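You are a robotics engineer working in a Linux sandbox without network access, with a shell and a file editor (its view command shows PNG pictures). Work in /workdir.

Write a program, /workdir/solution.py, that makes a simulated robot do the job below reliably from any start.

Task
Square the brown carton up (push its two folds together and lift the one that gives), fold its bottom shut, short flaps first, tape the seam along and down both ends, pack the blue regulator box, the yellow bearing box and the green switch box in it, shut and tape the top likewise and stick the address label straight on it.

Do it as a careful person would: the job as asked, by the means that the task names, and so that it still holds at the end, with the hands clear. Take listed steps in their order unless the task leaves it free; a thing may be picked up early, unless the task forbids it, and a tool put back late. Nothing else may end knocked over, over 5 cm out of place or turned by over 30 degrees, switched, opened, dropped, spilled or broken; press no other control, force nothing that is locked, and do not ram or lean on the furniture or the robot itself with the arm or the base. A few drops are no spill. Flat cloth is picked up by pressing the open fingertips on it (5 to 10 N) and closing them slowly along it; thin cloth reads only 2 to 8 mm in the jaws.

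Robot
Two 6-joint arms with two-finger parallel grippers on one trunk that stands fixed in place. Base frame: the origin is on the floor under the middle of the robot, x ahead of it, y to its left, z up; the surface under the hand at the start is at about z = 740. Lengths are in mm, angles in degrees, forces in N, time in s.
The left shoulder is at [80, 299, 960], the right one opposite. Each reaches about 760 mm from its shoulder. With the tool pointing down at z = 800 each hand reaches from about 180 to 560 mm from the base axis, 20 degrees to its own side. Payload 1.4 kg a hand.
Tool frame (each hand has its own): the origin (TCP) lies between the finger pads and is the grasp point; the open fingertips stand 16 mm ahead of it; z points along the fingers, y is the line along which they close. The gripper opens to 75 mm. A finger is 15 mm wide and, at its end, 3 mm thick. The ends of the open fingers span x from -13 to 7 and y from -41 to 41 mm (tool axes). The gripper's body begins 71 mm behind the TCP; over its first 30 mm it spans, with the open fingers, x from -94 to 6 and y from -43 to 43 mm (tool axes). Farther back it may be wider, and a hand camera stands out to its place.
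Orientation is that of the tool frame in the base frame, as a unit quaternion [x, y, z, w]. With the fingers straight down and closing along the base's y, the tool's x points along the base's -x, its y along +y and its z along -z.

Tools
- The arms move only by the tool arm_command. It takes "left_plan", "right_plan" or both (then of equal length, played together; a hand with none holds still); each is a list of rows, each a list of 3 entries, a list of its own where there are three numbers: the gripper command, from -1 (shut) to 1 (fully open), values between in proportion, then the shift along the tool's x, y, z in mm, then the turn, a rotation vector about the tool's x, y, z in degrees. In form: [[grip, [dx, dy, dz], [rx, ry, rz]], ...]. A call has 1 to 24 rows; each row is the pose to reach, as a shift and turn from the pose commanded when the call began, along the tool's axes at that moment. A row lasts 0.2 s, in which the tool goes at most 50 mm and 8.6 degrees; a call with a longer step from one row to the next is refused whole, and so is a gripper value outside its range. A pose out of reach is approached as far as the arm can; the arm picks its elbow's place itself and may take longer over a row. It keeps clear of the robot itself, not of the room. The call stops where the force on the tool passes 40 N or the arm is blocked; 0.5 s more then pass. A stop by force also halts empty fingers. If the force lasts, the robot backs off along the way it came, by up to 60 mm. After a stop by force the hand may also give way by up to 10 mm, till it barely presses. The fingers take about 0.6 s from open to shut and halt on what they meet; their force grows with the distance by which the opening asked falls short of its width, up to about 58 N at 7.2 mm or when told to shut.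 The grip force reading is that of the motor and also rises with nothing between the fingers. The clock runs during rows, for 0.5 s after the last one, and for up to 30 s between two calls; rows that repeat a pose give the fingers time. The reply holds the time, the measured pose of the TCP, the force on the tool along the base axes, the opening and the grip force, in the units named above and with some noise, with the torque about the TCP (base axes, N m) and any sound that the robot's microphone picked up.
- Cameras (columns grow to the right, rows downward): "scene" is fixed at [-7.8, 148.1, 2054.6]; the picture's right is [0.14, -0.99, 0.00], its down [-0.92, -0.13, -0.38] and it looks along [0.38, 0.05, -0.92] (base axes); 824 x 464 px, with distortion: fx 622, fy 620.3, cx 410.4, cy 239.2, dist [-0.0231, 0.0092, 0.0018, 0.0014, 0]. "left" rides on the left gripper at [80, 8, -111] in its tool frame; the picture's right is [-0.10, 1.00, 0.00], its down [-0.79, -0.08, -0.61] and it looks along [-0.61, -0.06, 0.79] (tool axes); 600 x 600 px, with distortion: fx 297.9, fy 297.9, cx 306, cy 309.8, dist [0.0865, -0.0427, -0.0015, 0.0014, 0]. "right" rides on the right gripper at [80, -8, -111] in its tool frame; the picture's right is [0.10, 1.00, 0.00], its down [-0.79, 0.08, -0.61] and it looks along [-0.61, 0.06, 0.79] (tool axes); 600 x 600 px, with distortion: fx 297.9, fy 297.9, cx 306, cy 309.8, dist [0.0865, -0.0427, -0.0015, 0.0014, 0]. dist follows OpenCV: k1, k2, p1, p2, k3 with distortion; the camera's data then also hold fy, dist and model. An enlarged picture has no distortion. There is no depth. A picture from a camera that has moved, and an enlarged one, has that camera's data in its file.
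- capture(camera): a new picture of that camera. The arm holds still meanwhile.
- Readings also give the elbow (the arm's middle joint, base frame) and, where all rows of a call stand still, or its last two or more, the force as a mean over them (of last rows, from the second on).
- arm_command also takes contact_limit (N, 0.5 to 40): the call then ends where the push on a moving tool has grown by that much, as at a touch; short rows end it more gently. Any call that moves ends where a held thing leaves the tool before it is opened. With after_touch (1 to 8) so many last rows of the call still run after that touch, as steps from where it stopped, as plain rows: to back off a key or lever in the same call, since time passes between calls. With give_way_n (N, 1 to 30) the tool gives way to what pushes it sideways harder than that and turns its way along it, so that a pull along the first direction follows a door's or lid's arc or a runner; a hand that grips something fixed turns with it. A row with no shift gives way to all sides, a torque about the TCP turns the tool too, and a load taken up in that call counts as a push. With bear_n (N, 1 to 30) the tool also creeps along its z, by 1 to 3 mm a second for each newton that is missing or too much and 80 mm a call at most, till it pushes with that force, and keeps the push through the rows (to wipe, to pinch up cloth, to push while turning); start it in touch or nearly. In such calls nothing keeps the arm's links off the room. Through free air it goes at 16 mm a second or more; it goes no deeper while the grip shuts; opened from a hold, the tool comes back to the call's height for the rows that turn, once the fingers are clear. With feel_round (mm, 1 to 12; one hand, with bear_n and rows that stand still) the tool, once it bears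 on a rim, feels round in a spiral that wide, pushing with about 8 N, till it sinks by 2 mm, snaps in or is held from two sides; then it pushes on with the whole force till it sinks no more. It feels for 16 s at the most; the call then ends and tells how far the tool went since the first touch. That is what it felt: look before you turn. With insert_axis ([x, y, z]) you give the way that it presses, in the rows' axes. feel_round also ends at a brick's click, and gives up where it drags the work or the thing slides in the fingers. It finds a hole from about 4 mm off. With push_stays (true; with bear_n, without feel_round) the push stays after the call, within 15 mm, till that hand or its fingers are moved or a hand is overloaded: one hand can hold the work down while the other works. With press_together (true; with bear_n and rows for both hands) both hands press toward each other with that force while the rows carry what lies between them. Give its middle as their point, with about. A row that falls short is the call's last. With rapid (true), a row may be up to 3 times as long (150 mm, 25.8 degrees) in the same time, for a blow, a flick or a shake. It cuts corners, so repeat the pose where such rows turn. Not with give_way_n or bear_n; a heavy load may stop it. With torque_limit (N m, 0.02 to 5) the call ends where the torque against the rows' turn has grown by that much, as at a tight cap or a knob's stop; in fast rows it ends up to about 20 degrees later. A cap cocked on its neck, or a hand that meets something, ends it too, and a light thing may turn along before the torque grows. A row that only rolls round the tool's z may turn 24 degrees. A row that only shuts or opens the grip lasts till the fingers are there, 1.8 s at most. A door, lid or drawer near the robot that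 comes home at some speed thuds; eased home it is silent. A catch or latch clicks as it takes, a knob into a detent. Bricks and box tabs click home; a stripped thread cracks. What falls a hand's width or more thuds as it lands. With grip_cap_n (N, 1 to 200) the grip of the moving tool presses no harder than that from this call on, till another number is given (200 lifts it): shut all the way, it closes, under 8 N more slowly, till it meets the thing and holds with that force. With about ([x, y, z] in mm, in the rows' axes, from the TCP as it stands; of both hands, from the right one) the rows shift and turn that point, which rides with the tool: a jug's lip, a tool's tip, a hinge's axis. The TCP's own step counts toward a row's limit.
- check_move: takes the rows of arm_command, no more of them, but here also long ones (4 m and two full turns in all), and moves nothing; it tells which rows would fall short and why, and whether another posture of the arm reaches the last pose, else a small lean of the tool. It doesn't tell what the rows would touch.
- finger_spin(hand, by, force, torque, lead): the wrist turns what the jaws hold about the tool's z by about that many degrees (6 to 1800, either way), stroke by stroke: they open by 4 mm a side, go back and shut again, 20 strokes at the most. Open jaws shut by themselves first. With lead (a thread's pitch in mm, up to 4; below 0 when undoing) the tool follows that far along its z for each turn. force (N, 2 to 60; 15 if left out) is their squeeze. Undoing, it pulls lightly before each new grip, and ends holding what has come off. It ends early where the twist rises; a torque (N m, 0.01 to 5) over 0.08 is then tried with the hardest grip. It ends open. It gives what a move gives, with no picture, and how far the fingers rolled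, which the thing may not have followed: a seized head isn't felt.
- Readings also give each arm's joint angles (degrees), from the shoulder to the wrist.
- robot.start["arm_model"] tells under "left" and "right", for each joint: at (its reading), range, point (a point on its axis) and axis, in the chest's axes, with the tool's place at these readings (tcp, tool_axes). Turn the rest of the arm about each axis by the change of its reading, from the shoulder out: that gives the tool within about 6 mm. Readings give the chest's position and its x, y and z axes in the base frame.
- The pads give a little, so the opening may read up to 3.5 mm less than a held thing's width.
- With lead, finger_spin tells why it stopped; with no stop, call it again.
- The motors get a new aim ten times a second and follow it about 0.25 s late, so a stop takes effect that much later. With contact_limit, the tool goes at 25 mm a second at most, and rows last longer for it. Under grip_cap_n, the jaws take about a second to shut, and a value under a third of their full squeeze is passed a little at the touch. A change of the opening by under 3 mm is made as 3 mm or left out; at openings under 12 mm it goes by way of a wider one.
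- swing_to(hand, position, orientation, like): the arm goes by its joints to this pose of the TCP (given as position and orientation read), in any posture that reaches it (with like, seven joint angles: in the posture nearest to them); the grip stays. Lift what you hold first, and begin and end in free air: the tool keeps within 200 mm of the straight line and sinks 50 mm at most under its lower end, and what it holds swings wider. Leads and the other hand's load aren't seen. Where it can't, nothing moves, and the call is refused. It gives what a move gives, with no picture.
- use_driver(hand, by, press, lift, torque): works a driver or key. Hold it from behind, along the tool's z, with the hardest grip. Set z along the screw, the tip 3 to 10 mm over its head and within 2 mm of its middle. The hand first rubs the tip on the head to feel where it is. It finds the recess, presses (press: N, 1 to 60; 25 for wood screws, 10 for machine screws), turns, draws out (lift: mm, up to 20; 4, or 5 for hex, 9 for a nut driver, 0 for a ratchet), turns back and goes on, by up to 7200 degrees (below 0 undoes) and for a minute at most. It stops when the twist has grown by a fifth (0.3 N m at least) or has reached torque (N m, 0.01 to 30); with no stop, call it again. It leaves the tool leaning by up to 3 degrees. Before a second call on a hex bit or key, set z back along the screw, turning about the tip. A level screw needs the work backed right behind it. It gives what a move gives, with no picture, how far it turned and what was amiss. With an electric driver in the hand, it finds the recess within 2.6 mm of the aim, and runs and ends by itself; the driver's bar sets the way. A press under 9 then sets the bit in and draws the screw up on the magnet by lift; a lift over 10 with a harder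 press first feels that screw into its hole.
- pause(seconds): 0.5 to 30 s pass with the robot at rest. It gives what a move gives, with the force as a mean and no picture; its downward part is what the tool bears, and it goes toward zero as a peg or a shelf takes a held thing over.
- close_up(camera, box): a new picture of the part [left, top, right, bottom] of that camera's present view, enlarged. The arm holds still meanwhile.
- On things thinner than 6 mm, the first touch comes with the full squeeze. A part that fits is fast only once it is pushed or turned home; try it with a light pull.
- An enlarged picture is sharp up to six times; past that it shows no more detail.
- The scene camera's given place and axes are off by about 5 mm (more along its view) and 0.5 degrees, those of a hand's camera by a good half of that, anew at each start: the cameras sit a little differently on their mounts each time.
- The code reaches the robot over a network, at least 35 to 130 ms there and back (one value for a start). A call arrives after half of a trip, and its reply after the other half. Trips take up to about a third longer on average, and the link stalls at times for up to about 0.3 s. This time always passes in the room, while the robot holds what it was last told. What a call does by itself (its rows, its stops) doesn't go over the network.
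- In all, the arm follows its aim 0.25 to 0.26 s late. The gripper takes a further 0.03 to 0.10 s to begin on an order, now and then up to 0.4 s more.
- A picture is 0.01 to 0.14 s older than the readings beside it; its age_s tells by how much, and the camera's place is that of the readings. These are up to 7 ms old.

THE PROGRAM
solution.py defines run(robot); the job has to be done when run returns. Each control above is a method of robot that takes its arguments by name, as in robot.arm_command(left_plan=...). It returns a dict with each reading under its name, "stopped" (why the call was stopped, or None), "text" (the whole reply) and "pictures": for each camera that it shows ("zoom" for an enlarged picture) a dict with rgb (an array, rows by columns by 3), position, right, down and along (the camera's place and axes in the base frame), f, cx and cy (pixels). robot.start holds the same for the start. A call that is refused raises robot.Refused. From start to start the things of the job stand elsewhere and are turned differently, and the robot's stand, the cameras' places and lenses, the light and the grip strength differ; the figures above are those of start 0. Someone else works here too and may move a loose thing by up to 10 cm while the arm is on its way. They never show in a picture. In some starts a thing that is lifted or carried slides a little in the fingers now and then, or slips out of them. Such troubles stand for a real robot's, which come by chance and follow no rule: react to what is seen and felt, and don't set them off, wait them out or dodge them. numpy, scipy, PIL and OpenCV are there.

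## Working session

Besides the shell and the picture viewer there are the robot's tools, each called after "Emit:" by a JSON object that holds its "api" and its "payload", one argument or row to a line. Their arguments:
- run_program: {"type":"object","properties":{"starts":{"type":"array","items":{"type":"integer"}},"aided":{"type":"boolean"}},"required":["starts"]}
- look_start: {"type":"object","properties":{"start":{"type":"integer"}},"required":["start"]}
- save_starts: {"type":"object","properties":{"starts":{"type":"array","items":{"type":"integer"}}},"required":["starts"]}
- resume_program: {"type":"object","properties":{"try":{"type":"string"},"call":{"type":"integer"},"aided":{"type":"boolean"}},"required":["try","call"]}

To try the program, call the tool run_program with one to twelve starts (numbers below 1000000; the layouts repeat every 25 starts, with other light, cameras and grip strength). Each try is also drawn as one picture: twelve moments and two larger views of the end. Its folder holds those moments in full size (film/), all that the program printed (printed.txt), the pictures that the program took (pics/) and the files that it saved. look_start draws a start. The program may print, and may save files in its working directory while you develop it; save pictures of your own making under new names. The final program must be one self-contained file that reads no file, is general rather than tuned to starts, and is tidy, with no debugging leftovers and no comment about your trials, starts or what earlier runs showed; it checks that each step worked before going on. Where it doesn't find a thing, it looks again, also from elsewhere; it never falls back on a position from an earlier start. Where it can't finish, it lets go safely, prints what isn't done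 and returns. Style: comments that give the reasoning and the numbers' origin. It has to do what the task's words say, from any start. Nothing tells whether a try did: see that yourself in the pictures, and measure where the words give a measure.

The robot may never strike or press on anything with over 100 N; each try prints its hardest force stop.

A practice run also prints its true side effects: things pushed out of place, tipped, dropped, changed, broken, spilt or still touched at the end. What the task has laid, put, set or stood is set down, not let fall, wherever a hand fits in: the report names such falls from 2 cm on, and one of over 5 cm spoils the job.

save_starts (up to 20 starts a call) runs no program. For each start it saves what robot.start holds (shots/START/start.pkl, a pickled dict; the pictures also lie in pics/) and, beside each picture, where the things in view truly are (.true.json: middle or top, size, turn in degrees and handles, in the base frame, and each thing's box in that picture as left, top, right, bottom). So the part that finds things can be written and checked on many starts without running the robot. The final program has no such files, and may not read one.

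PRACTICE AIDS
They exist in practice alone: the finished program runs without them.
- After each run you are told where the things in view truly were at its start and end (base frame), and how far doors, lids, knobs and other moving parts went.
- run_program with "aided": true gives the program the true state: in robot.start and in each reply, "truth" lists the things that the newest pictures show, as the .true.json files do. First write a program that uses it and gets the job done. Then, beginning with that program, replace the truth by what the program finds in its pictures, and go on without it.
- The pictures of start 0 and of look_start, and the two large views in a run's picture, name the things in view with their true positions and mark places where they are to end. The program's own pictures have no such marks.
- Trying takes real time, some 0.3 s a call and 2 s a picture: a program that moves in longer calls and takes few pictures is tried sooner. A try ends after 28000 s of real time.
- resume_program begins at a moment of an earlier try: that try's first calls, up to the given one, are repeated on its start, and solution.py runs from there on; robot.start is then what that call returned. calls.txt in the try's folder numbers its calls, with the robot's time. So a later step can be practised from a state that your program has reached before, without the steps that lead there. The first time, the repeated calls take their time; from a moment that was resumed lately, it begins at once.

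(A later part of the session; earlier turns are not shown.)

Emit:
{"api": "run_program", "payload": {
  "starts": [52,54,59,61,63,65,66,67,69,70,72,74]
}}

```text
start 52: the program ran to its end; ended at 1524 s after 896 calls; force stops 0; side effects: none; picture: runs/082_start52/film.png
truly, at the start (base frame, mm): brown carton middle [517.0, 188.0, 742.0], turned -94.0 degrees; blue regulator box middle [379.0, 483.0, 760.0], turned 42.0 degrees; brown carton inside top [472.0, 191.0, 828.0], turned -94.0 degrees; yellow bearing box middle [663.0, 393.0, 755.0], turned 93.0 degrees; green switch box middle [616.0, 486.0, 757.0], turned -111.0 degrees; address label middle [740.0, -10.0, 815.0], turned -90.0 degrees; brown carton back bottom flap middle [412.0, 25.0, 752.0], turned to 0.0 degrees (shut 90.0, open 0.0); brown carton right bottom flap middle [414.0, -10.0, 745.0], turned to -0.0 degrees (shut 90.0, open 0.0); brown carton left bottom flap middle [430.0, 229.0, 749.0], turned to 0.0 degrees (shut 90.0, open 0.0); brown carton front bottom flap middle [423.0, 195.0, 742.0], turned to 0.0 degrees (shut 90.0, open 0.0); brown carton back wall middle [506.0, 19.0, 752.0], turned to 178.0 degrees (shut 90.0, open 0.0); brown carton left wall middle [519.0, 223.0, 749.0], turned to 2.0 degrees (shut 90.0, open 0.0); brown carton back top flap middle [599.0, 13.0, 752.0], turned to 0.0 degrees (shut 90.0, open 0.0); brown carton left top flap middle [609.0, 217.0, 749.0], turned to 0.0 degrees (shut 90.0, open 0.0); red tape gun middle [549.0, -196.0, 769.0], turned 10.0 degrees; brown carton front top flap middle [611.0, 182.0, 742.0], turned to 0.0 degrees (shut 90.0, open 0.0)
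truly, at the end (base frame, mm): brown carton middle [498.0, 222.0, 792.0], turned -91.0 degrees; address label middle [372.0, 230.0, 845.0], turned -1.0 degrees; brown carton back top flap middle [368.0, 221.0, 843.0], turned to 90.2 degrees (shut 90.0, open 0.0); brown carton left top flap middle [414.0, 300.0, 838.0], turned to 92.2 degrees (shut 90.0, open 0.0); brown carton back wall middle [325.0, 222.0, 792.0], turned to 91.3 degrees (shut 90.0, open 0.0); brown carton front top flap middle [455.0, 223.0, 843.0], turned to 90.3 degrees (shut 90.0, open 0.0); brown carton right top flap middle [409.0, 143.0, 839.0], turned to 90.1 degrees (shut 90.0, open 0.0); brown carton left wall middle [414.0, 344.0, 792.0], turned to 88.7 degrees (shut 90.0, open 0.0); brown carton back bottom flap middle [368.0, 221.0, 742.0], turned to 90.0 degrees (shut 90.0, open 0.0); brown carton right wall middle [409.0, 100.0, 792.0], turned to 88.7 degrees (shut 90.0, open 0.0); red tape gun middle [542.0, -198.0, 769.0], turned 11.0 degrees
truly, parts that move: brown carton back bottom flap turns from 90 (shut) to 0 (open) degrees: 0 at the start, -12.5 to 90.4 on the way, 90 at the end; brown carton right bottom flap turns from 90 (shut) to 0 (open) degrees: -0 at the start, -0 to 149.9 on the way, 89.7 at the end; brown carton left bottom flap turns from 90 (shut) to 0 (open) degrees: 0 at the start, 0 to 153.2 on the way, 89.7 at the end; brown carton front bottom flap turns from 90 (shut) to 0 (open) degrees: 0 at the start, -1.3 to 90.4 on the way, 90 at the end; brown carton back wall turns from 90 (shut) to 0 (open) degrees: 178 at the start, 45 to 178 on the way, 91.3 at the end; brown carton left wall turns from 90 (shut) to 0 (open) degrees: 2 at the start, 2 to 135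 on the way, 88.7 at the end; brown carton back top flap turns from 90 (shut) to 0 (open) degrees: 0 at the start, -1.6 to 90.4 on the way, 90.2 at the end; brown carton left top flap turns from 90 (shut) to 0 (open) degrees: 0 at the start, -0.9 to 153.5 on the way, 92.2 at the end

start 54: the program ran to its end; ended at 926 s after 555 calls; force stops 0; side effects: none; picture: runs/082_start54/film.png
truly, at the start (base frame, mm): brown carton middle [405.0, 175.0, 742.0], turned -90.0 degrees; blue regulator box middle [514.0, 395.0, 760.0], turned -141.0 degrees; brown carton inside top [360.0, 175.0, 828.0], turned -90.0 degrees; yellow bearing box middle [368.0, 415.0, 755.0], turned -110.0 degrees; green switch box middle [628.0, 382.0, 757.0], turned -116.0 degrees; address label middle [640.0, -60.0, 815.0], turned -90.0 degrees; brown carton back bottom flap middle [311.0, 5.0, 752.0], turned to 0.0 degrees (shut 90.0, open 0.0); brown carton left bottom flap middle [315.0, 210.0, 749.0], turned to 0.0 degrees (shut 90.0, open 0.0); brown carton back wall middle [405.0, 5.0, 752.0], turned to 178.0 degrees (shut 90.0, open 0.0); brown carton left wall middle [405.0, 210.0, 749.0], turned to 2.0 degrees (shut 90.0, open 0.0); brown carton front bottom flap middle [311.0, 175.0, 742.0], turned to 0.0 degrees (shut 90.0, open 0.0); brown carton left top flap middle [495.0, 210.0, 749.0], turned to 0.0 degrees (shut 90.0, open 0.0); brown carton back top flap middle [499.0, 5.0, 752.0], turned to 0.0 degrees (shut 90.0, open 0.0); brown carton front top flap middle [499.0, 175.0, 742.0], turned to 0.0 degrees (shut 90.0, open 0.0); red tape gun middle [449.0, -246.0, 769.0], turned 10.0 degrees; label feeder middle [666.0, -60.0, 777.0], turned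 -90.0 degrees
truly, at the end (base frame, mm): brown carton middle [513.0, -14.0, 876.0], turned 109.0 degrees; blue regulator box middle [514.0, 395.0, 760.0], turned -141.0 degrees; brown carton inside top [430.0, -41.0, 921.0], turned 109.0 degrees; green switch box middle [628.0, 382.0, 757.0], turned -116.0 degrees; address label middle [640.0, -60.0, 815.0], turned -90.0 degrees; brown carton left bottom flap middle [455.0, -116.0, 922.0], turned to 91.9 degrees (shut 90.0, open 0.0); brown carton left wall middle [469.0, -157.0, 876.0], turned to 90.1 degrees (shut 90.0, open 0.0); brown carton right wall middle [391.0, 74.0, 876.0], turned to 90.1 degrees (shut 90.0, open 0.0); brown carton back bottom flap middle [389.0, -56.0, 927.0], turned to 90.3 degrees (shut 90.0, open 0.0); brown carton right bottom flap middle [405.0, 33.0, 922.0], turned to 91.7 degrees (shut 90.0, open 0.0); brown carton front bottom flap middle [472.0, -28.0, 927.0], turned to 90.4 degrees (shut 90.0, open 0.0); brown carton back wall middle [348.0, -70.0, 876.0], turned to 89.9 degrees (shut 90.0, open 0.0); brown carton right top flap middle [392.0, 74.0, 787.0], turned to -0.0 degrees (shut 90.0, open 0.0); brown carton back top flap middle [349.0, -70.0, 783.0], turned to 0.7 degrees (shut 90.0, open 0.0); red tape gun middle [607.0, -398.0, 767.0], turned -166.0 degrees; brown carton front top flap middle [512.0, -14.0, 783.0], turned to 0.5 degrees (shut 90.0, open 0.0)
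truly, parts that move: brown carton back bottom flap turns from 90 (shut) to 0 (open) degrees: 0 at the start, -13.5 to 90.4 on the way, 90.3 at the end; brown carton left bottom flap turns from 90 (shut) to 0 (open) degrees: 0 at the start, 0 to 152.6 on the way, 91.9 at the end; brown carton back wall turns from 90 (shut) to 0 (open) degrees: 178 at the start, 45 to 178 on the way, 89.9 at the end; brown carton left wall turns from 90 (shut) to 0 (open) degrees: 2 at the start, 2 to 135 on the way, 90.1 at the end; brown carton front bottom flap turns from 90 (shut) to 0 (open) degrees: 0 at the start, 0 to 90.5 on the way, 90.4 at the end; brown carton left top flap turns from 90 (shut) to 0 (open) degrees: 0 at the start, 0 to 0 on the way, 0 at the end; brown carton back top flap turns from 90 (shut) to 0 (open) degrees: 0 at the start, -0.8 to 2.7 on the way, 0.7 at the end; brown carton front top flap turns from 90 (shut) to 0 (open) degrees: 0 at the start, 0 to 8.5 on the way, 0.5 at the end
tape: the arm stopped: stopped in row 9 (right hand): the held thing left the tool; the commanded pose is now the measured one
the tape gun has slipped out of the fingers
move_gun: the tape gun is not to be seen
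move_gun: the tape gun is not to be seen
move_gun: the tape gun is not to be seen
move_gun: the tape gun is not to be seen
move_gun: the tape gun is not to be seen
move_gun: the tape gun is not to be seen
move_gun: the tape gun is not to be seen
UNFINISHED move_gun

start 59: the program ran to its end; ended at 1497 s after 885 calls; force stops 0; side effects: none; picture: runs/082_start59/film.png
truly, at the start (base frame, mm): brown carton middle [405.0, 175.0, 742.0], turned -90.0 degrees; blue regulator box middle [307.0, 490.0, 760.0], turned 72.0 degrees; brown carton inside top [360.0, 175.0, 828.0], turned -90.0 degrees; yellow bearing box middle [430.0, 336.0, 755.0], turned 29.0 degrees; green switch box middle [608.0, 316.0, 757.0], turned 107.0 degrees; address label middle [640.0, -60.0, 815.0], turned -90.0 degrees; brown carton back bottom flap middle [311.0, 5.0, 752.0], turned to 0.0 degrees (shut 90.0, open 0.0); brown carton back wall middle [405.0, 5.0, 752.0], turned to 178.0 degrees (shut 90.0, open 0.0); brown carton front bottom flap middle [311.0, 175.0, 742.0], turned to 0.0 degrees (shut 90.0, open 0.0); brown carton left bottom flap middle [315.0, 210.0, 749.0], turned to 0.0 degrees (shut 90.0, open 0.0); brown carton back top flap middle [499.0, 5.0, 752.0], turned to 0.0 degrees (shut 90.0, open 0.0); brown carton left wall middle [405.0, 210.0, 749.0], turned to 2.0 degrees (shut 90.0, open 0.0); brown carton front top flap middle [499.0, 175.0, 742.0], turned to 0.0 degrees (shut 90.0, open 0.0); brown carton left top flap middle [495.0, 210.0, 749.0], turned to 0.0 degrees (shut 90.0, open 0.0); red tape gun middle [449.0, -246.0, 769.0], turned 10.0 degrees; label feeder middle [666.0, -60.0, 777.0], turned -90.0 degrees
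truly, at the end (base frame, mm): brown carton middle [481.0, 229.0, 792.0], turned -90.0 degrees; address label middle [347.0, 231.0, 845.0], turned 0.0 degrees; brown carton back top flap middle [350.0, 225.0, 843.0], turned to 90.2 degrees (shut 90.0, open 0.0); brown carton left top flap middle [394.0, 306.0, 838.0], turned to 92.1 degrees (shut 90.0, open 0.0); brown carton back wall middle [307.0, 225.0, 792.0], turned to 91.2 degrees (shut 90.0, open 0.0); brown carton front top flap middle [437.0, 229.0, 843.0], turned to 90.3 degrees (shut 90.0, open 0.0); brown carton right top flap middle [393.0, 148.0, 839.0], turned to 90.5 degrees (shut 90.0, open 0.0); brown carton left wall middle [393.0, 349.0, 792.0], turned to 88.8 degrees (shut 90.0, open 0.0); brown carton back bottom flap middle [350.0, 225.0, 742.0], turned to 90.0 degrees (shut 90.0, open 0.0); brown carton right wall middle [394.0, 105.0, 792.0], turned to 88.8 degrees (shut 90.0, open 0.0); red tape gun middle [451.0, -250.0, 769.0], turned 10.0 degrees
truly, parts that move: brown carton back bottom flap turns from 90 (shut) to 0 (open) degrees: 0 at the start, -13.3 to 90.4 on the way, 90 at the end; brown carton back wall turns from 90 (shut) to 0 (open) degrees: 178 at the start, 45 to 178 on the way, 91.2 at the end; brown carton front bottom flap turns from 90 (shut) to 0 (open) degrees: 0 at the start, 0 to 90.4 on the way, 90 at the end; brown carton left bottom flap turns from 90 (shut) to 0 (open) degrees: 0 at the start, 0 to 152.8 on the way, 89.7 at the end; brown carton back top flap turns from 90 (shut) to 0 (open) degrees: 0 at the start, -1.5 to 90.4 on the way, 90.2 at the end; brown carton left wall turns from 90 (shut) to 0 (open) degrees: 2 at the start, 2 to 135 on the way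, 88.8 at the end; brown carton front top flap turns from 90 (shut) to 0 (open) degrees: 0 at the start, -0.3 to 90.4 on the way, 90.3 at the end; brown carton left top flap turns from 90 (shut) to 0 (open) degrees: 0 at the start, -1.1 to 153 on the way, 92.1 at the end

start 61: the program ran to its end; ended at 1561 s after 881 calls; force stops 0; side effects: none; picture: runs/082_start61/film.png
truly, at the start (base frame, mm): brown carton middle [449.0, 218.0, 742.0], turned -73.0 degrees; blue regulator box middle [662.0, 454.0, 760.0], turned 147.0 degrees; brown carton inside top [406.0, 206.0, 828.0], turned -73.0 degrees; yellow bearing box middle [572.0, 426.0, 755.0], turned 93.0 degrees; green switch box middle [678.0, 338.0, 757.0], turned 36.0 degrees; address label middle [737.0, -73.0, 815.0], turned -65.0 degrees; brown carton left bottom flap middle [353.0, 226.0, 749.0], turned to 0.0 degrees (shut 90.0, open 0.0); brown carton back bottom flap middle [407.0, 29.0, 752.0], turned to 0.0 degrees (shut 90.0, open 0.0); brown carton front bottom flap middle [359.0, 192.0, 742.0], turned to 0.0 degrees (shut 90.0, open 0.0); brown carton left wall middle [439.0, 252.0, 749.0], turned to 2.0 degrees (shut 90.0, open 0.0); brown carton back wall middle [497.0, 55.0, 752.0], turned to 178.0 degrees (shut 90.0, open 0.0); brown carton left top flap middle [525.0, 278.0, 749.0], turned to 0.0 degrees (shut 90.0, open 0.0); brown carton front top flap middle [539.0, 245.0, 742.0], turned to 0.0 degrees (shut 90.0, open 0.0); brown carton back top flap middle [587.0, 82.0, 752.0], turned to 0.0 degrees (shut 90.0, open 0.0); red tape gun middle [504.0, -223.0, 769.0], turned 8.0 degrees
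truly, at the end (base frame, mm): brown carton middle [498.0, 228.0, 792.0], turned -90.0 degrees; address label middle [368.0, 231.0, 845.0], turned 1.0 degrees; brown carton back top flap middle [368.0, 223.0, 843.0], turned to 90.2 degrees (shut 90.0, open 0.0); brown carton left top flap middle [412.0, 304.0, 838.0], turned to 92.2 degrees (shut 90.0, open 0.0); brown carton back wall middle [325.0, 223.0, 792.0], turned to 91.3 degrees (shut 90.0, open 0.0); brown carton front top flap middle [455.0, 228.0, 843.0], turned to 90.3 degrees (shut 90.0, open 0.0); brown carton right top flap middle [411.0, 147.0, 839.0], turned to 90.7 degrees (shut 90.0, open 0.0); brown carton left wall middle [410.0, 348.0, 792.0], turned to 88.7 degrees (shut 90.0, open 0.0); brown carton back bottom flap middle [368.0, 223.0, 742.0], turned to 90.0 degrees (shut 90.0, open 0.0); brown carton right wall middle [412.0, 104.0, 792.0], turned to 88.7 degrees (shut 90.0, open 0.0); red tape gun middle [503.0, -227.0, 769.0], turned 8.0 degrees
truly, parts that move: brown carton left bottom flap turns from 90 (shut) to 0 (open) degrees: 0 at the start, 0 to 152.4 on the way, 89.7 at the end; brown carton back bottom flap turns from 90 (shut) to 0 (open) degrees: 0 at the start, -12.5 to 90.4 on the way, 90 at the end; brown carton front bottom flap turns from 90 (shut) to 0 (open) degrees: 0 at the start, -0.2 to 90.4 on the way, 90 at the end; brown carton left wall turns from 90 (shut) to 0 (open) degrees: 2 at the start, 2 to 135 on the way, 88.7 at the end; brown carton back wall turns from 90 (shut) to 0 (open) degrees: 178 at the start, 45 to 178 on the way, 91.3 at the end; brown carton left top flap turns from 90 (shut) to 0 (open) degrees: 0 at the start, -1.4 to 153.2 on the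 way, 92.2 at the end; brown carton front top flap turns from 90 (shut) to 0 (open) degrees: 0 at the start, -0.3 to 90.4 on the way, 90.3 at the end; brown carton back top flap turns from 90 (shut) to 0 (open) degrees: 0 at the start, -1.5 to 90.4 on the way, 90.2 at the end

start 63: the program ran to its end; ended at 1552 s after 859 calls; force stops 0; side effects: none; picture: runs/082_start63/film.png
truly, at the start (base frame, mm): brown carton middle [454.0, 168.0, 742.0], turned -81.0 degrees; blue regulator box middle [299.0, 330.0, 760.0], turned -7.0 degrees; brown carton inside top [410.0, 161.0, 828.0], turned -81.0 degrees; yellow bearing box middle [342.0, 458.0, 755.0], turned -66.0 degrees; green switch box middle [424.0, 339.0, 757.0], turned -6.0 degrees; address label middle [725.0, -47.0, 815.0], turned -98.0 degrees; brown carton back bottom flap middle [388.0, -15.0, 752.0], turned to 0.0 degrees (shut 90.0, open 0.0); brown carton front bottom flap middle [361.0, 153.0, 742.0], turned to 0.0 degrees (shut 90.0, open 0.0); brown carton left bottom flap middle [360.0, 188.0, 749.0], turned to 0.0 degrees (shut 90.0, open 0.0); brown carton back wall middle [481.0, 0.0, 752.0], turned to 178.0 degrees (shut 90.0, open 0.0); brown carton left wall middle [449.0, 203.0, 749.0], turned to 2.0 degrees (shut 90.0, open 0.0); red tape gun middle [409.0, -246.0, 769.0], turned 5.0 degrees; brown carton left top flap middle [537.0, 217.0, 749.0], turned to 0.0 degrees (shut 90.0, open 0.0); brown carton back top flap middle [573.0, 15.0, 752.0], turned to 0.0 degrees (shut 90.0, open 0.0); brown carton front top flap middle [547.0, 182.0, 742.0], turned to 0.0 degrees (shut 90.0, open 0.0); boxed table fan middle [455.0, 725.0, 820.0], turned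 -90.0 degrees
truly, at the end (base frame, mm): brown carton middle [497.0, 237.0, 792.0], turned -90.0 degrees; address label middle [368.0, 239.0, 845.0], turned 0.0 degrees; brown carton back top flap middle [366.0, 231.0, 843.0], turned to 90.2 degrees (shut 90.0, open 0.0); brown carton left top flap middle [411.0, 313.0, 838.0], turned to 91.7 degrees (shut 90.0, open 0.0); brown carton back wall middle [323.0, 231.0, 792.0], turned to 91.8 degrees (shut 90.0, open 0.0); brown carton front top flap middle [453.0, 237.0, 843.0], turned to 90.2 degrees (shut 90.0, open 0.0); brown carton right top flap middle [409.0, 155.0, 839.0], turned to 90.4 degrees (shut 90.0, open 0.0); brown carton left wall middle [409.0, 356.0, 792.0], turned to 88.2 degrees (shut 90.0, open 0.0); red tape gun middle [410.0, -248.0, 769.0], turned 5.0 degrees; brown carton back bottom flap middle [366.0, 231.0, 742.0], turned to 90.0 degrees (shut 90.0, open 0.0); brown carton right wall middle [410.0, 112.0, 792.0], turned to 88.2 degrees (shut 90.0, open 0.0)
truly, parts that move: brown carton back bottom flap turns from 90 (shut) to 0 (open) degrees: 0 at the start, -13.8 to 90.3 on the way, 90 at the end; brown carton front bottom flap turns from 90 (shut) to 0 (open) degrees: 0 at the start, 0 to 90.4 on the way, 90 at the end; brown carton left bottom flap turns from 90 (shut) to 0 (open) degrees: 0 at the start, -0.1 to 152.4 on the way, 89.7 at the end; brown carton back wall turns from 90 (shut) to 0 (open) degrees: 178 at the start, 45 to 178 on the way, 91.8 at the end; brown carton left wall turns from 90 (shut) to 0 (open) degrees: 2 at the start, 2 to 135 on the way, 88.2 at the end; brown carton left top flap turns from 90 (shut) to 0 (open) degrees: 0 at the start, -2.3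 to 152.4 on the way, 91.7 at the end; brown carton back top flap turns from 90 (shut) to 0 (open) degrees: 0 at the start, -1.8 to 90.3 on the way, 90.2 at the end; brown carton front top flap turns from 90 (shut) to 0 (open) degrees: 0 at the start, -0.2 to 90.4 on the way, 90.2 at the end

start 65: the program ran to its end; ended at 1652 s after 958 calls; force stops 0; side effects: none; picture: runs/082_start65/film.png
truly, at the start (base frame, mm): brown carton middle [415.0, 187.0, 742.0], turned -71.0 degrees; blue regulator box middle [413.0, 441.0, 760.0], turned 48.0 degrees; brown carton inside top [373.0, 172.0, 828.0], turned -71.0 degrees; yellow bearing box middle [657.0, 326.0, 755.0], turned 72.0 degrees; green switch box middle [611.0, 522.0, 757.0], turned 148.0 degrees; address label middle [726.0, -35.0, 815.0], turned -91.0 degrees; brown carton back bottom flap middle [382.0, -5.0, 752.0], turned to 0.0 degrees (shut 90.0, open 0.0); brown carton front bottom flap middle [326.0, 156.0, 742.0], turned to 0.0 degrees (shut 90.0, open 0.0); brown carton left wall middle [403.0, 220.0, 749.0], turned to 2.0 degrees (shut 90.0, open 0.0); brown carton left bottom flap middle [318.0, 190.0, 749.0], turned to 0.0 degrees (shut 90.0, open 0.0); brown carton back wall middle [471.0, 26.0, 752.0], turned to 178.0 degrees (shut 90.0, open 0.0); brown carton left top flap middle [488.0, 249.0, 749.0], turned to 0.0 degrees (shut 90.0, open 0.0); brown carton front top flap middle [503.0, 218.0, 742.0], turned to 0.0 degrees (shut 90.0, open 0.0); red tape gun middle [472.0, -173.0, 769.0], turned 2.0 degrees; brown carton back top flap middle [559.0, 57.0, 752.0], turned to 0.0 degrees (shut 90.0, open 0.0)
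truly, at the end (base frame, mm): brown carton middle [492.0, 224.0, 792.0], turned -90.0 degrees; address label middle [364.0, 229.0, 845.0], turned 0.0 degrees; brown carton back top flap middle [362.0, 224.0, 843.0], turned to 90.3 degrees (shut 90.0, open 0.0); brown carton left top flap middle [405.0, 303.0, 837.0], turned to 92.6 degrees (shut 90.0, open 0.0); brown carton back wall middle [319.0, 224.0, 792.0], turned to 90.2 degrees (shut 90.0, open 0.0); brown carton front top flap middle [449.0, 224.0, 843.0], turned to 90.3 degrees (shut 90.0, open 0.0); brown carton right top flap middle [405.0, 145.0, 838.0], turned to 91.0 degrees (shut 90.0, open 0.0); brown carton left wall middle [405.0, 346.0, 792.0], turned to 89.8 degrees (shut 90.0, open 0.0); brown carton right wall middle [405.0, 102.0, 792.0], turned to 89.8 degrees (shut 90.0, open 0.0); red tape gun middle [480.0, -175.0, 769.0], turned 3.0 degrees
truly, parts that move: brown carton back bottom flap turns from 90 (shut) to 0 (open) degrees: 0 at the start, -13 to 90.5 on the way, 90 at the end; brown carton front bottom flap turns from 90 (shut) to 0 (open) degrees: 0 at the start, 0 to 90.5 on the way, 90 at the end; brown carton left wall turns from 90 (shut) to 0 (open) degrees: 2 at the start, 2 to 135 on the way, 89.8 at the end; brown carton left bottom flap turns from 90 (shut) to 0 (open) degrees: 0 at the start, -0.1 to 153.6 on the way, 89.7 at the end; brown carton back wall turns from 90 (shut) to 0 (open) degrees: 178 at the start, 45 to 178 on the way, 90.2 at the end; brown carton left top flap turns from 90 (shut) to 0 (open) degrees: 0 at the start, -1.7 to 153.5 on the way, 92.6 at the end; brown carton front top flap turns from 90 (shut) to 0 (open) degrees: 0 at the start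, -0.3 to 90.5 on the way, 90.3 at the end; brown carton back top flap turns from 90 (shut) to 0 (open) degrees: 0 at the start, -1.9 to 90.5 on the way, 90.3 at the end
tape: the arm stopped: stopped in row 4 (right hand): the held thing left the tool; the commanded pose is now the measured one
the tape gun has slipped out of the fingers
tape: the tape does not take hold

start 66: the program ran to its end; ended at 1609 s after 910 calls; force stops 0; side effects: none; picture: runs/082_start66/film.png
truly, at the start (base frame, mm): blue regulator box middle [698.0, 502.0, 760.0], turned -147.0 degrees; brown carton inside top [460.0, 225.0, 828.0], turned -90.0 degrees; yellow bearing box middle [546.0, 391.0, 755.0], turned -114.0 degrees; green switch box middle [712.0, 397.0, 757.0], turned -68.0 degrees; address label middle [740.0, -10.0, 815.0], turned -90.0 degrees; brown carton back bottom flap middle [411.0, 55.0, 752.0], turned to 0.0 degrees (shut 90.0, open 0.0); brown carton right bottom flap middle [415.0, 20.0, 745.0], turned to -0.0 degrees (shut 90.0, open 0.0); brown carton left bottom flap middle [415.0, 260.0, 749.0], turned to 0.0 degrees (shut 90.0, open 0.0); brown carton front bottom flap middle [411.0, 225.0, 742.0], turned to 0.0 degrees (shut 90.0, open 0.0); brown carton back wall middle [505.0, 55.0, 752.0], turned to 178.0 degrees (shut 90.0, open 0.0); brown carton left wall middle [505.0, 260.0, 749.0], turned to 2.0 degrees (shut 90.0, open 0.0); brown carton back top flap middle [599.0, 55.0, 752.0], turned to 0.0 degrees (shut 90.0, open 0.0); brown carton left top flap middle [595.0, 260.0, 749.0], turned to 0.0 degrees (shut 90.0, open 0.0); red tape gun middle [549.0, -196.0, 769.0], turned 10.0 degrees; brown carton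 front top flap middle [599.0, 225.0, 742.0], turned to 0.0 degrees (shut 90.0, open 0.0)
truly, at the end (base frame, mm): brown carton middle [500.0, 214.0, 792.0], turned -91.0 degrees; address label middle [372.0, 221.0, 845.0], turned -1.0 degrees; brown carton back top flap middle [370.0, 214.0, 843.0], turned to 90.2 degrees (shut 90.0, open 0.0); brown carton left top flap middle [415.0, 293.0, 838.0], turned to 92.1 degrees (shut 90.0, open 0.0); brown carton back wall middle [326.0, 214.0, 792.0], turned to 90.9 degrees (shut 90.0, open 0.0); brown carton front top flap middle [457.0, 215.0, 843.0], turned to 90.3 degrees (shut 90.0, open 0.0); brown carton right top flap middle [412.0, 136.0, 839.0], turned to 90.4 degrees (shut 90.0, open 0.0); brown carton left wall middle [415.0, 336.0, 792.0], turned to 89.1 degrees (shut 90.0, open 0.0); brown carton back bottom flap middle [370.0, 214.0, 742.0], turned to 90.0 degrees (shut 90.0, open 0.0); brown carton right wall middle [411.0, 93.0, 792.0], turned to 89.1 degrees (shut 90.0, open 0.0); red tape gun middle [541.0, -204.0, 769.0], turned 9.0 degrees
truly, parts that move: brown carton back bottom flap turns from 90 (shut) to 0 (open) degrees: 0 at the start, -13 to 90.4 on the way, 90 at the end; brown carton right bottom flap turns from 90 (shut) to 0 (open) degrees: -0 at the start, -0 to 150.2 on the way, 89.7 at the end; brown carton left bottom flap turns from 90 (shut) to 0 (open) degrees: 0 at the start, 0 to 153.1 on the way, 89.7 at the end; brown carton front bottom flap turns from 90 (shut) to 0 (open) degrees: 0 at the start, -1.3 to 90.4 on the way, 90 at the end; brown carton back wall turns from 90 (shut) to 0 (open) degrees: 178 at the start, 45 to 178 on the way, 90.9 at the end; brown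 carton left wall turns from 90 (shut) to 0 (open) degrees: 2 at the start, 2 to 135 on the way, 89.1 at the end; brown carton back top flap turns from 90 (shut) to 0 (open) degrees: 0 at the start, -1.5 to 90.4 on the way, 90.2 at the end; brown carton left top flap turns from 90 (shut) to 0 (open) degrees: 0 at the start, 0 to 153 on the way, 92.1 at the end

start 67: the program ran to its end; ended at 1770 s after 993 calls; force stops 0; side effects: none; picture: runs/082_start67/film.png
truly, at the start (base frame, mm): brown carton middle [459.0, 203.0, 742.0], turned -78.0 degrees; blue regulator box middle [553.0, 502.0, 760.0], turned 19.0 degrees; brown carton inside top [415.0, 193.0, 828.0], turned -78.0 degrees; yellow bearing box middle [620.0, 359.0, 755.0], turned 168.0 degrees; green switch box middle [710.0, 410.0, 757.0], turned 107.0 degrees; address label middle [754.0, -70.0, 815.0], turned -79.0 degrees; brown carton back bottom flap middle [403.0, 17.0, 752.0], turned to 0.0 degrees (shut 90.0, open 0.0); brown carton left bottom flap middle [364.0, 218.0, 749.0], turned to 0.0 degrees (shut 90.0, open 0.0); brown carton front bottom flap middle [367.0, 183.0, 742.0], turned to 0.0 degrees (shut 90.0, open 0.0); brown carton left wall middle [452.0, 237.0, 749.0], turned to 2.0 degrees (shut 90.0, open 0.0); brown carton back wall middle [495.0, 37.0, 752.0], turned to 178.0 degrees (shut 90.0, open 0.0); brown carton left top flap middle [539.0, 256.0, 749.0], turned to 0.0 degrees (shut 90.0, open 0.0); brown carton front top flap middle [551.0, 223.0, 742.0], turned to 0.0 degrees (shut 90.0, open 0.0); brown carton back top flap middle [587.0, 57.0, 752.0], turned to 0.0 degrees (shut 90.0, open 0.0)
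truly, at the end (base frame, mm): brown carton middle [532.0, 229.0, 792.0], turned -89.0 degrees; address label middle [404.0, 228.0, 845.0], turned 1.0 degrees; brown carton back top flap middle [402.0, 225.0, 843.0], turned to 90.2 degrees (shut 90.0, open 0.0); brown carton left top flap middle [444.0, 305.0, 838.0], turned to 92.2 degrees (shut 90.0, open 0.0); brown carton back wall middle [359.0, 224.0, 793.0], turned to 90.5 degrees (shut 90.0, open 0.0); brown carton right top flap middle [447.0, 148.0, 839.0], turned to 90.5 degrees (shut 90.0, open 0.0); brown carton front top flap middle [489.0, 228.0, 843.0], turned to 90.3 degrees (shut 90.0, open 0.0); brown carton left wall middle [443.0, 348.0, 792.0], turned to 89.5 degrees (shut 90.0, open 0.0); brown carton right wall middle [448.0, 105.0, 792.0], turned to 89.5 degrees (shut 90.0, open 0.0); red tape gun middle [606.0, -257.0, 769.0], turned 12.0 degrees
truly, parts that move: brown carton back bottom flap turns from 90 (shut) to 0 (open) degrees: 0 at the start, -12.6 to 90.4 on the way, 90 at the end; brown carton left bottom flap turns from 90 (shut) to 0 (open) degrees: 0 at the start, 0 to 152.9 on the way, 89.7 at the end; brown carton front bottom flap turns from 90 (shut) to 0 (open) degrees: 0 at the start, -1.3 to 90.4 on the way, 90 at the end; brown carton left wall turns from 90 (shut) to 0 (open) degrees: 2 at the start, 2 to 135 on the way, 89.5 at the end; brown carton back wall turns from 90 (shut) to 0 (open) degrees: 178 at the start, 45 to 178 on the way, 90.5 at the end; brown carton left top flap turns from 90 (shut) to 0 (open) degrees: 0 at the start, 0 to 153.2 on the way, 92.2 at the end; brown carton front top flap turns from 90 (shut) to 0 (open) degrees: 0 at the start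, -0.4 to 90.6 on the way, 90.3 at the end; brown carton back top flap turns from 90 (shut) to 0 (open) degrees: 0 at the start, -0.7 to 90.6 on the way, 90.2 at the end
fold_long_flap: the arm stopped: stopped in row 24 (left hand): the arm was blocked (hand on something outside); the commanded pose is now the measured one
tape: the arm stopped: stopped in row 8 (right hand): the held thing left the tool; the commanded pose is now the measured one
the tape gun has slipped out of the fingers

start 69: the program ran to its end; ended at 1689 s after 966 calls; force stops 0; side effects: none; picture: runs/082_start69/film.png
truly, at the start (base frame, mm): brown carton middle [471.0, 215.0, 742.0], turned -70.0 degrees; blue regulator box middle [438.0, 477.0, 760.0], turned -26.0 degrees; brown carton inside top [429.0, 200.0, 828.0], turned -70.0 degrees; yellow bearing box middle [539.0, 416.0, 755.0], turned 109.0 degrees; green switch box middle [656.0, 438.0, 757.0], turned -166.0 degrees; address label middle [740.0, 0.0, 815.0], turned -105.0 degrees; brown carton back bottom flap middle [441.0, 23.0, 752.0], turned to 0.0 degrees (shut 90.0, open 0.0); brown carton right bottom flap middle [457.0, -8.0, 745.0], turned to -0.0 degrees (shut 90.0, open 0.0); brown carton front bottom flap middle [383.0, 183.0, 742.0], turned to 0.0 degrees (shut 90.0, open 0.0); brown carton left bottom flap middle [374.0, 217.0, 749.0], turned to 0.0 degrees (shut 90.0, open 0.0); brown carton back wall middle [529.0, 56.0, 752.0], turned to 178.0 degrees (shut 90.0, open 0.0); red tape gun middle [486.0, -162.0, 769.0], turned 19.0 degrees; brown carton left wall middle [459.0, 248.0, 749.0], turned to 2.0 degrees (shut 90.0, open 0.0); brown carton back top flap middle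 [617.0, 88.0, 752.0], turned to 0.0 degrees (shut 90.0, open 0.0); brown carton front top flap middle [559.0, 247.0, 742.0], turned to 0.0 degrees (shut 90.0, open 0.0); brown carton left top flap middle [543.0, 279.0, 749.0], turned to 0.0 degrees (shut 90.0, open 0.0)
truly, at the end (base frame, mm): brown carton middle [493.0, 241.0, 792.0], turned -87.0 degrees; address label middle [740.0, 0.0, 815.0], turned -105.0 degrees; brown carton right top flap middle [410.0, 158.0, 837.0], turned to 92.5 degrees (shut 90.0, open 0.0); brown carton back top flap middle [363.0, 234.0, 843.0], turned to 90.4 degrees (shut 90.0, open 0.0); brown carton right wall middle [412.0, 115.0, 792.0], turned to 89.7 degrees (shut 90.0, open 0.0); brown carton left top flap middle [403.0, 315.0, 837.0], turned to 93.0 degrees (shut 90.0, open 0.0); brown carton front top flap middle [450.0, 239.0, 843.0], turned to 90.4 degrees (shut 90.0, open 0.0); brown carton back wall middle [320.0, 232.0, 792.0], turned to 90.3 degrees (shut 90.0, open 0.0); label feeder middle [765.0, -7.0, 777.0], turned -105.0 degrees; brown carton left wall middle [401.0, 358.0, 792.0], turned to 89.7 degrees (shut 90.0, open 0.0); leaflet middle [819.0, 319.0, 873.0], turned -93.0 degrees
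truly, parts that move: brown carton back bottom flap turns from 90 (shut) to 0 (open) degrees: 0 at the start, -12.4 to 90.5 on the way, 90 at the end; brown carton right bottom flap turns from 90 (shut) to 0 (open) degrees: -0 at the start, -0 to 150 on the way, 89.7 at the end; brown carton front bottom flap turns from 90 (shut) to 0 (open) degrees: 0 at the start, 0 to 90.5 on the way, 90 at the end; brown carton left bottom flap turns from 90 (shut) to 0 (open) degrees: 0 at the start, 0 to 153.9 on the way, 89.7 at the end; brown carton back wall turns from 90 (shut) to 0 (open) degrees: 178 at the start, 45 to 178 on the way, 90.3 at the end; brown carton left wall turns from 90 (shut) to 0 (open) degrees: 2 at the start, 2 to 135 on the way, 89.7 at the end; brown carton back top flap turns from 90 (shut) to 0 (open) degrees: 0 at the start, -1.6 to 90.5 on the way, 90.4 at the end; brown carton front top flap turns from 90 (shut) to 0 (open) degrees: 0 at the start, -0.7 to 90.6 on the way, 90.4 at the end
pack: the yellow bearing box has been moved
UNFINISHED peel_label

start 70: the program ran to its end; ended at 1533 s after 902 calls; force stops 0; side effects: none; picture: runs/082_start70/film.png
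truly, at the start (base frame, mm): brown carton middle [377.0, 165.0, 742.0], turned -68.0 degrees; blue regulator box middle [323.0, 453.0, 760.0], turned 159.0 degrees; brown carton inside top [336.0, 149.0, 828.0], turned -68.0 degrees; yellow bearing box middle [486.0, 378.0, 755.0], turned 78.0 degrees; green switch box middle [597.0, 474.0, 757.0], turned -150.0 degrees; address label middle [646.0, -55.0, 815.0], turned -98.0 degrees; brown carton back bottom flap middle [353.0, -27.0, 752.0], turned to 0.0 degrees (shut 90.0, open 0.0); brown carton front bottom flap middle [290.0, 130.0, 742.0], turned to 0.0 degrees (shut 90.0, open 0.0); brown carton back wall middle [441.0, 7.0, 752.0], turned to 178.0 degrees (shut 90.0, open 0.0); brown carton left bottom flap middle [281.0, 164.0, 749.0], turned to 0.0 degrees (shut 90.0, open 0.0); brown carton left wall middle [364.0, 198.0, 749.0], turned to 2.0 degrees (shut 90.0, open 0.0); brown carton back top flap middle [528.0, 42.0, 752.0], turned to 0.0 degrees (shut 90.0, open 0.0); brown carton front top flap middle [465.0, 200.0, 742.0], turned to 0.0 degrees (shut 90.0, open 0.0); brown carton left top flap middle [448.0, 231.0, 749.0], turned to 0.0 degrees (shut 90.0, open 0.0); red tape gun middle [452.0, -246.0, 769.0], turned 15.0 degrees; boxed table fan middle [455.0, 725.0, 820.0], turned -90.0 degrees
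truly, at the end (base frame, mm): brown carton middle [499.0, 241.0, 792.0], turned -88.0 degrees; address label middle [372.0, 239.0, 845.0], turned 2.0 degrees; brown carton back top flap middle [369.0, 234.0, 843.0], turned to 90.2 degrees (shut 90.0, open 0.0); brown carton left top flap middle [410.0, 315.0, 837.0], turned to 92.4 degrees (shut 90.0, open 0.0); brown carton back wall middle [326.0, 232.0, 792.0], turned to 90.6 degrees (shut 90.0, open 0.0); brown carton front top flap middle [456.0, 239.0, 843.0], turned to 90.3 degrees (shut 90.0, open 0.0); brown carton right top flap middle [416.0, 158.0, 839.0], turned to 90.8 degrees (shut 90.0, open 0.0); brown carton left wall middle [408.0, 358.0, 792.0], turned to 89.4 degrees (shut 90.0, open 0.0); brown carton right wall middle [418.0, 115.0, 792.0], turned to 89.4 degrees (shut 90.0, open 0.0); red tape gun middle [451.0, -247.0, 769.0], turned 15.0 degrees
truly, parts that move: brown carton back bottom flap turns from 90 (shut) to 0 (open) degrees: 0 at the start, -13.1 to 90.4 on the way, 90 at the end; brown carton front bottom flap turns from 90 (shut) to 0 (open) degrees: 0 at the start, 0 to 90.5 on the way, 90 at the end; brown carton back wall turns from 90 (shut) to 0 (open) degrees: 178 at the start, 45 to 178 on the way, 90.6 at the end; brown carton left bottom flap turns from 90 (shut) to 0 (open) degrees: 0 at the start, -0.1 to 153.5 on the way, 89.7 at the end; brown carton left wall turns from 90 (shut) to 0 (open) degrees: 2 at the start, 2 to 135 on the way, 89.4 at the end; brown carton back top flap turns from 90 (shut) to 0 (open) degrees: 0 at the start, -0.9 to 90.4 on the way, 90.2 at the end; brown carton front top flap turns from 90 (shut) to 0 (open) degrees: 0 at the start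, -1 to 90.5 on the way, 90.3 at the end; brown carton left top flap turns from 90 (shut) to 0 (open) degrees: 0 at the start, -1.2 to 153.5 on the way, 92.4 at the end
pack: the blue regulator box has been moved

start 72: the program ran to its end; ended at 1500 s after 888 calls; force stops 0; side effects: none; picture: runs/082_start72/film.png
truly, at the start (base frame, mm): brown carton middle [515.0, 141.0, 742.0], turned -77.0 degrees; blue regulator box middle [451.0, 342.0, 760.0], turned -110.0 degrees; brown carton inside top [471.0, 131.0, 828.0], turned -77.0 degrees; yellow bearing box middle [477.0, 521.0, 755.0], turned 34.0 degrees; green switch box middle [633.0, 327.0, 757.0], turned -16.0 degrees; address label middle [765.0, -58.0, 815.0], turned -93.0 degrees; brown carton back bottom flap middle [460.0, -45.0, 752.0], turned to 0.0 degrees (shut 90.0, open 0.0); brown carton front bottom flap middle [423.0, 121.0, 742.0], turned to 0.0 degrees (shut 90.0, open 0.0); brown carton left bottom flap middle [420.0, 156.0, 749.0], turned to 0.0 degrees (shut 90.0, open 0.0); brown carton right bottom flap middle [472.0, -79.0, 745.0], turned to -0.0 degrees (shut 90.0, open 0.0); brown carton left wall middle [507.0, 175.0, 749.0], turned to 2.0 degrees (shut 90.0, open 0.0); brown carton back wall middle [552.0, -25.0, 752.0], turned to 178.0 degrees (shut 90.0, open 0.0); brown carton left top flap middle [595.0, 195.0, 749.0], turned to 0.0 degrees (shut 90.0, open 0.0); brown carton front top flap middle [607.0, 161.0, 742.0], turned to 0.0 degrees (shut 90.0, open 0.0); red tape gun middle [536.0, -214.0, 769.0], turned -6.0 degrees; brown carton back top flap middle [644.0, -4.0, 752.0], turned to 0.0 degrees (shut 90.0, open 0.0)
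truly, at the end (base frame, mm): brown carton middle [480.0, 240.0, 792.0], turned -89.0 degrees; address label middle [349.0, 244.0, 845.0], turned 2.0 degrees; brown carton back top flap middle [349.0, 232.0, 843.0], turned to 90.2 degrees (shut 90.0, open 0.0); brown carton left top flap middle [394.0, 314.0, 838.0], turned to 92.0 degrees (shut 90.0, open 0.0); brown carton back wall middle [306.0, 232.0, 792.0], turned to 92.3 degrees (shut 90.0, open 0.0); brown carton front top flap middle [436.0, 239.0, 843.0], turned to 90.2 degrees (shut 90.0, open 0.0); brown carton right top flap middle [392.0, 157.0, 839.0], turned to 90.5 degrees (shut 90.0, open 0.0); brown carton left wall middle [392.0, 358.0, 792.0], turned to 87.7 degrees (shut 90.0, open 0.0); brown carton back bottom flap middle [349.0, 232.0, 742.0], turned to 90.0 degrees (shut 90.0, open 0.0); brown carton right wall middle [394.0, 114.0, 792.0], turned to 87.7 degrees (shut 90.0, open 0.0); red tape gun middle [534.0, -214.0, 769.0], turned -6.0 degrees
truly, parts that move: brown carton back bottom flap turns from 90 (shut) to 0 (open) degrees: 0 at the start, -12.9 to 90.3 on the way, 90 at the end; brown carton front bottom flap turns from 90 (shut) to 0 (open) degrees: 0 at the start, 0 to 90.3 on the way, 90 at the end; brown carton left bottom flap turns from 90 (shut) to 0 (open) degrees: 0 at the start, 0 to 153.4 on the way, 89.7 at the end; brown carton right bottom flap turns from 90 (shut) to 0 (open) degrees: -0 at the start, -0 to 149.5 on the way, 89.7 at the end; brown carton left wall turns from 90 (shut) to 0 (open) degrees: 2 at the start, 2 to 135 on the way, 87.7 at the end; brown carton back wall turns from 90 (shut) to 0 (open) degrees: 178 at the start, 45 to 178 on the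 way, 92.3 at the end; brown carton left top flap turns from 90 (shut) to 0 (open) degrees: 0 at the start, -2.5 to 153 on the way, 92 at the end; brown carton front top flap turns from 90 (shut) to 0 (open) degrees: 0 at the start, -0.2 to 90.3 on the way, 90.2 at the end
fold_long_flap: the arm stopped: stopped in row 23 (left hand): the arm was blocked (hand on something outside); the commanded pose is now the measured one

start 74: the program ran to its end; ended at 1576 s after 923 calls; force stops 0; side effects: none; picture: runs/082_start74/film.png
truly, at the start (base frame, mm): brown carton middle [501.0, 153.0, 742.0], turned -98.0 degrees; blue regulator box middle [536.0, 518.0, 760.0], turned -93.0 degrees; brown carton inside top [457.0, 159.0, 828.0], turned -98.0 degrees; yellow bearing box middle [525.0, 385.0, 755.0], turned -171.0 degrees; green switch box middle [692.0, 131.0, 757.0], turned 57.0 degrees; address label middle [781.0, -52.0, 815.0], turned -90.0 degrees; brown carton back bottom flap middle [384.0, -2.0, 752.0], turned to 0.0 degrees (shut 90.0, open 0.0); brown carton left bottom flap middle [417.0, 200.0, 749.0], turned to 0.0 degrees (shut 90.0, open 0.0); brown carton back wall middle [477.0, -15.0, 752.0], turned to 178.0 degrees (shut 90.0, open 0.0); brown carton front bottom flap middle [408.0, 166.0, 742.0], turned to 0.0 degrees (shut 90.0, open 0.0); brown carton left wall middle [506.0, 188.0, 749.0], turned to 2.0 degrees (shut 90.0, open 0.0); brown carton back top flap middle [570.0, -29.0, 752.0], turned to 0.0 degrees (shut 90.0, open 0.0); brown carton left top flap middle [595.0, 175.0, 749.0], turned to 0.0 degrees (shut 90.0, open 0.0); brown carton front top flap middle [594.0, 139.0, 742.0], turned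 to 0.0 degrees (shut 90.0, open 0.0)
truly, at the end (base frame, mm): brown carton middle [488.0, 237.0, 792.0], turned -88.0 degrees; address label middle [360.0, 238.0, 845.0], turned 2.0 degrees; brown carton back top flap middle [358.0, 231.0, 843.0], turned to 90.2 degrees (shut 90.0, open 0.0); brown carton left top flap middle [399.0, 312.0, 838.0], turned to 92.0 degrees (shut 90.0, open 0.0); brown carton back wall middle [314.0, 230.0, 792.0], turned to 90.8 degrees (shut 90.0, open 0.0); brown carton front top flap middle [445.0, 235.0, 843.0], turned to 90.3 degrees (shut 90.0, open 0.0); brown carton right top flap middle [403.0, 154.0, 839.0], turned to 90.4 degrees (shut 90.0, open 0.0); brown carton left wall middle [398.0, 355.0, 792.0], turned to 89.2 degrees (shut 90.0, open 0.0); brown carton right wall middle [405.0, 111.0, 792.0], turned to 89.2 degrees (shut 90.0, open 0.0); red tape gun middle [605.0, -238.0, 769.0], turned 3.0 degrees
truly, parts that move: brown carton back bottom flap turns from 90 (shut) to 0 (open) degrees: 0 at the start, -12.7 to 90.4 on the way, 90 at the end; brown carton left bottom flap turns from 90 (shut) to 0 (open) degrees: 0 at the start, 0 to 151.6 on the way, 89.7 at the end; brown carton back wall turns from 90 (shut) to 0 (open) degrees: 178 at the start, 45 to 178 on the way, 90.8 at the end; brown carton front bottom flap turns from 90 (shut) to 0 (open) degrees: 0 at the start, -1.3 to 90.4 on the way, 90 at the end; brown carton left wall turns from 90 (shut) to 0 (open) degrees: 2 at the start, 2 to 135 on the way, 89.2 at the end; brown carton back top flap turns from 90 (shut) to 0 (open) degrees: 0 at the start, -1.4 to 90.4 on the way, 90.2 at the end; brown carton left top flap turns from 90 (shut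) to 0 (open) degrees: 0 at the start, 0 to 152.8 on the way, 92 at the end; brown carton front top flap turns from 90 (shut) to 0 (open) degrees: 0 at the start, 0 to 90.4 on the way, 90.3 at the end
```

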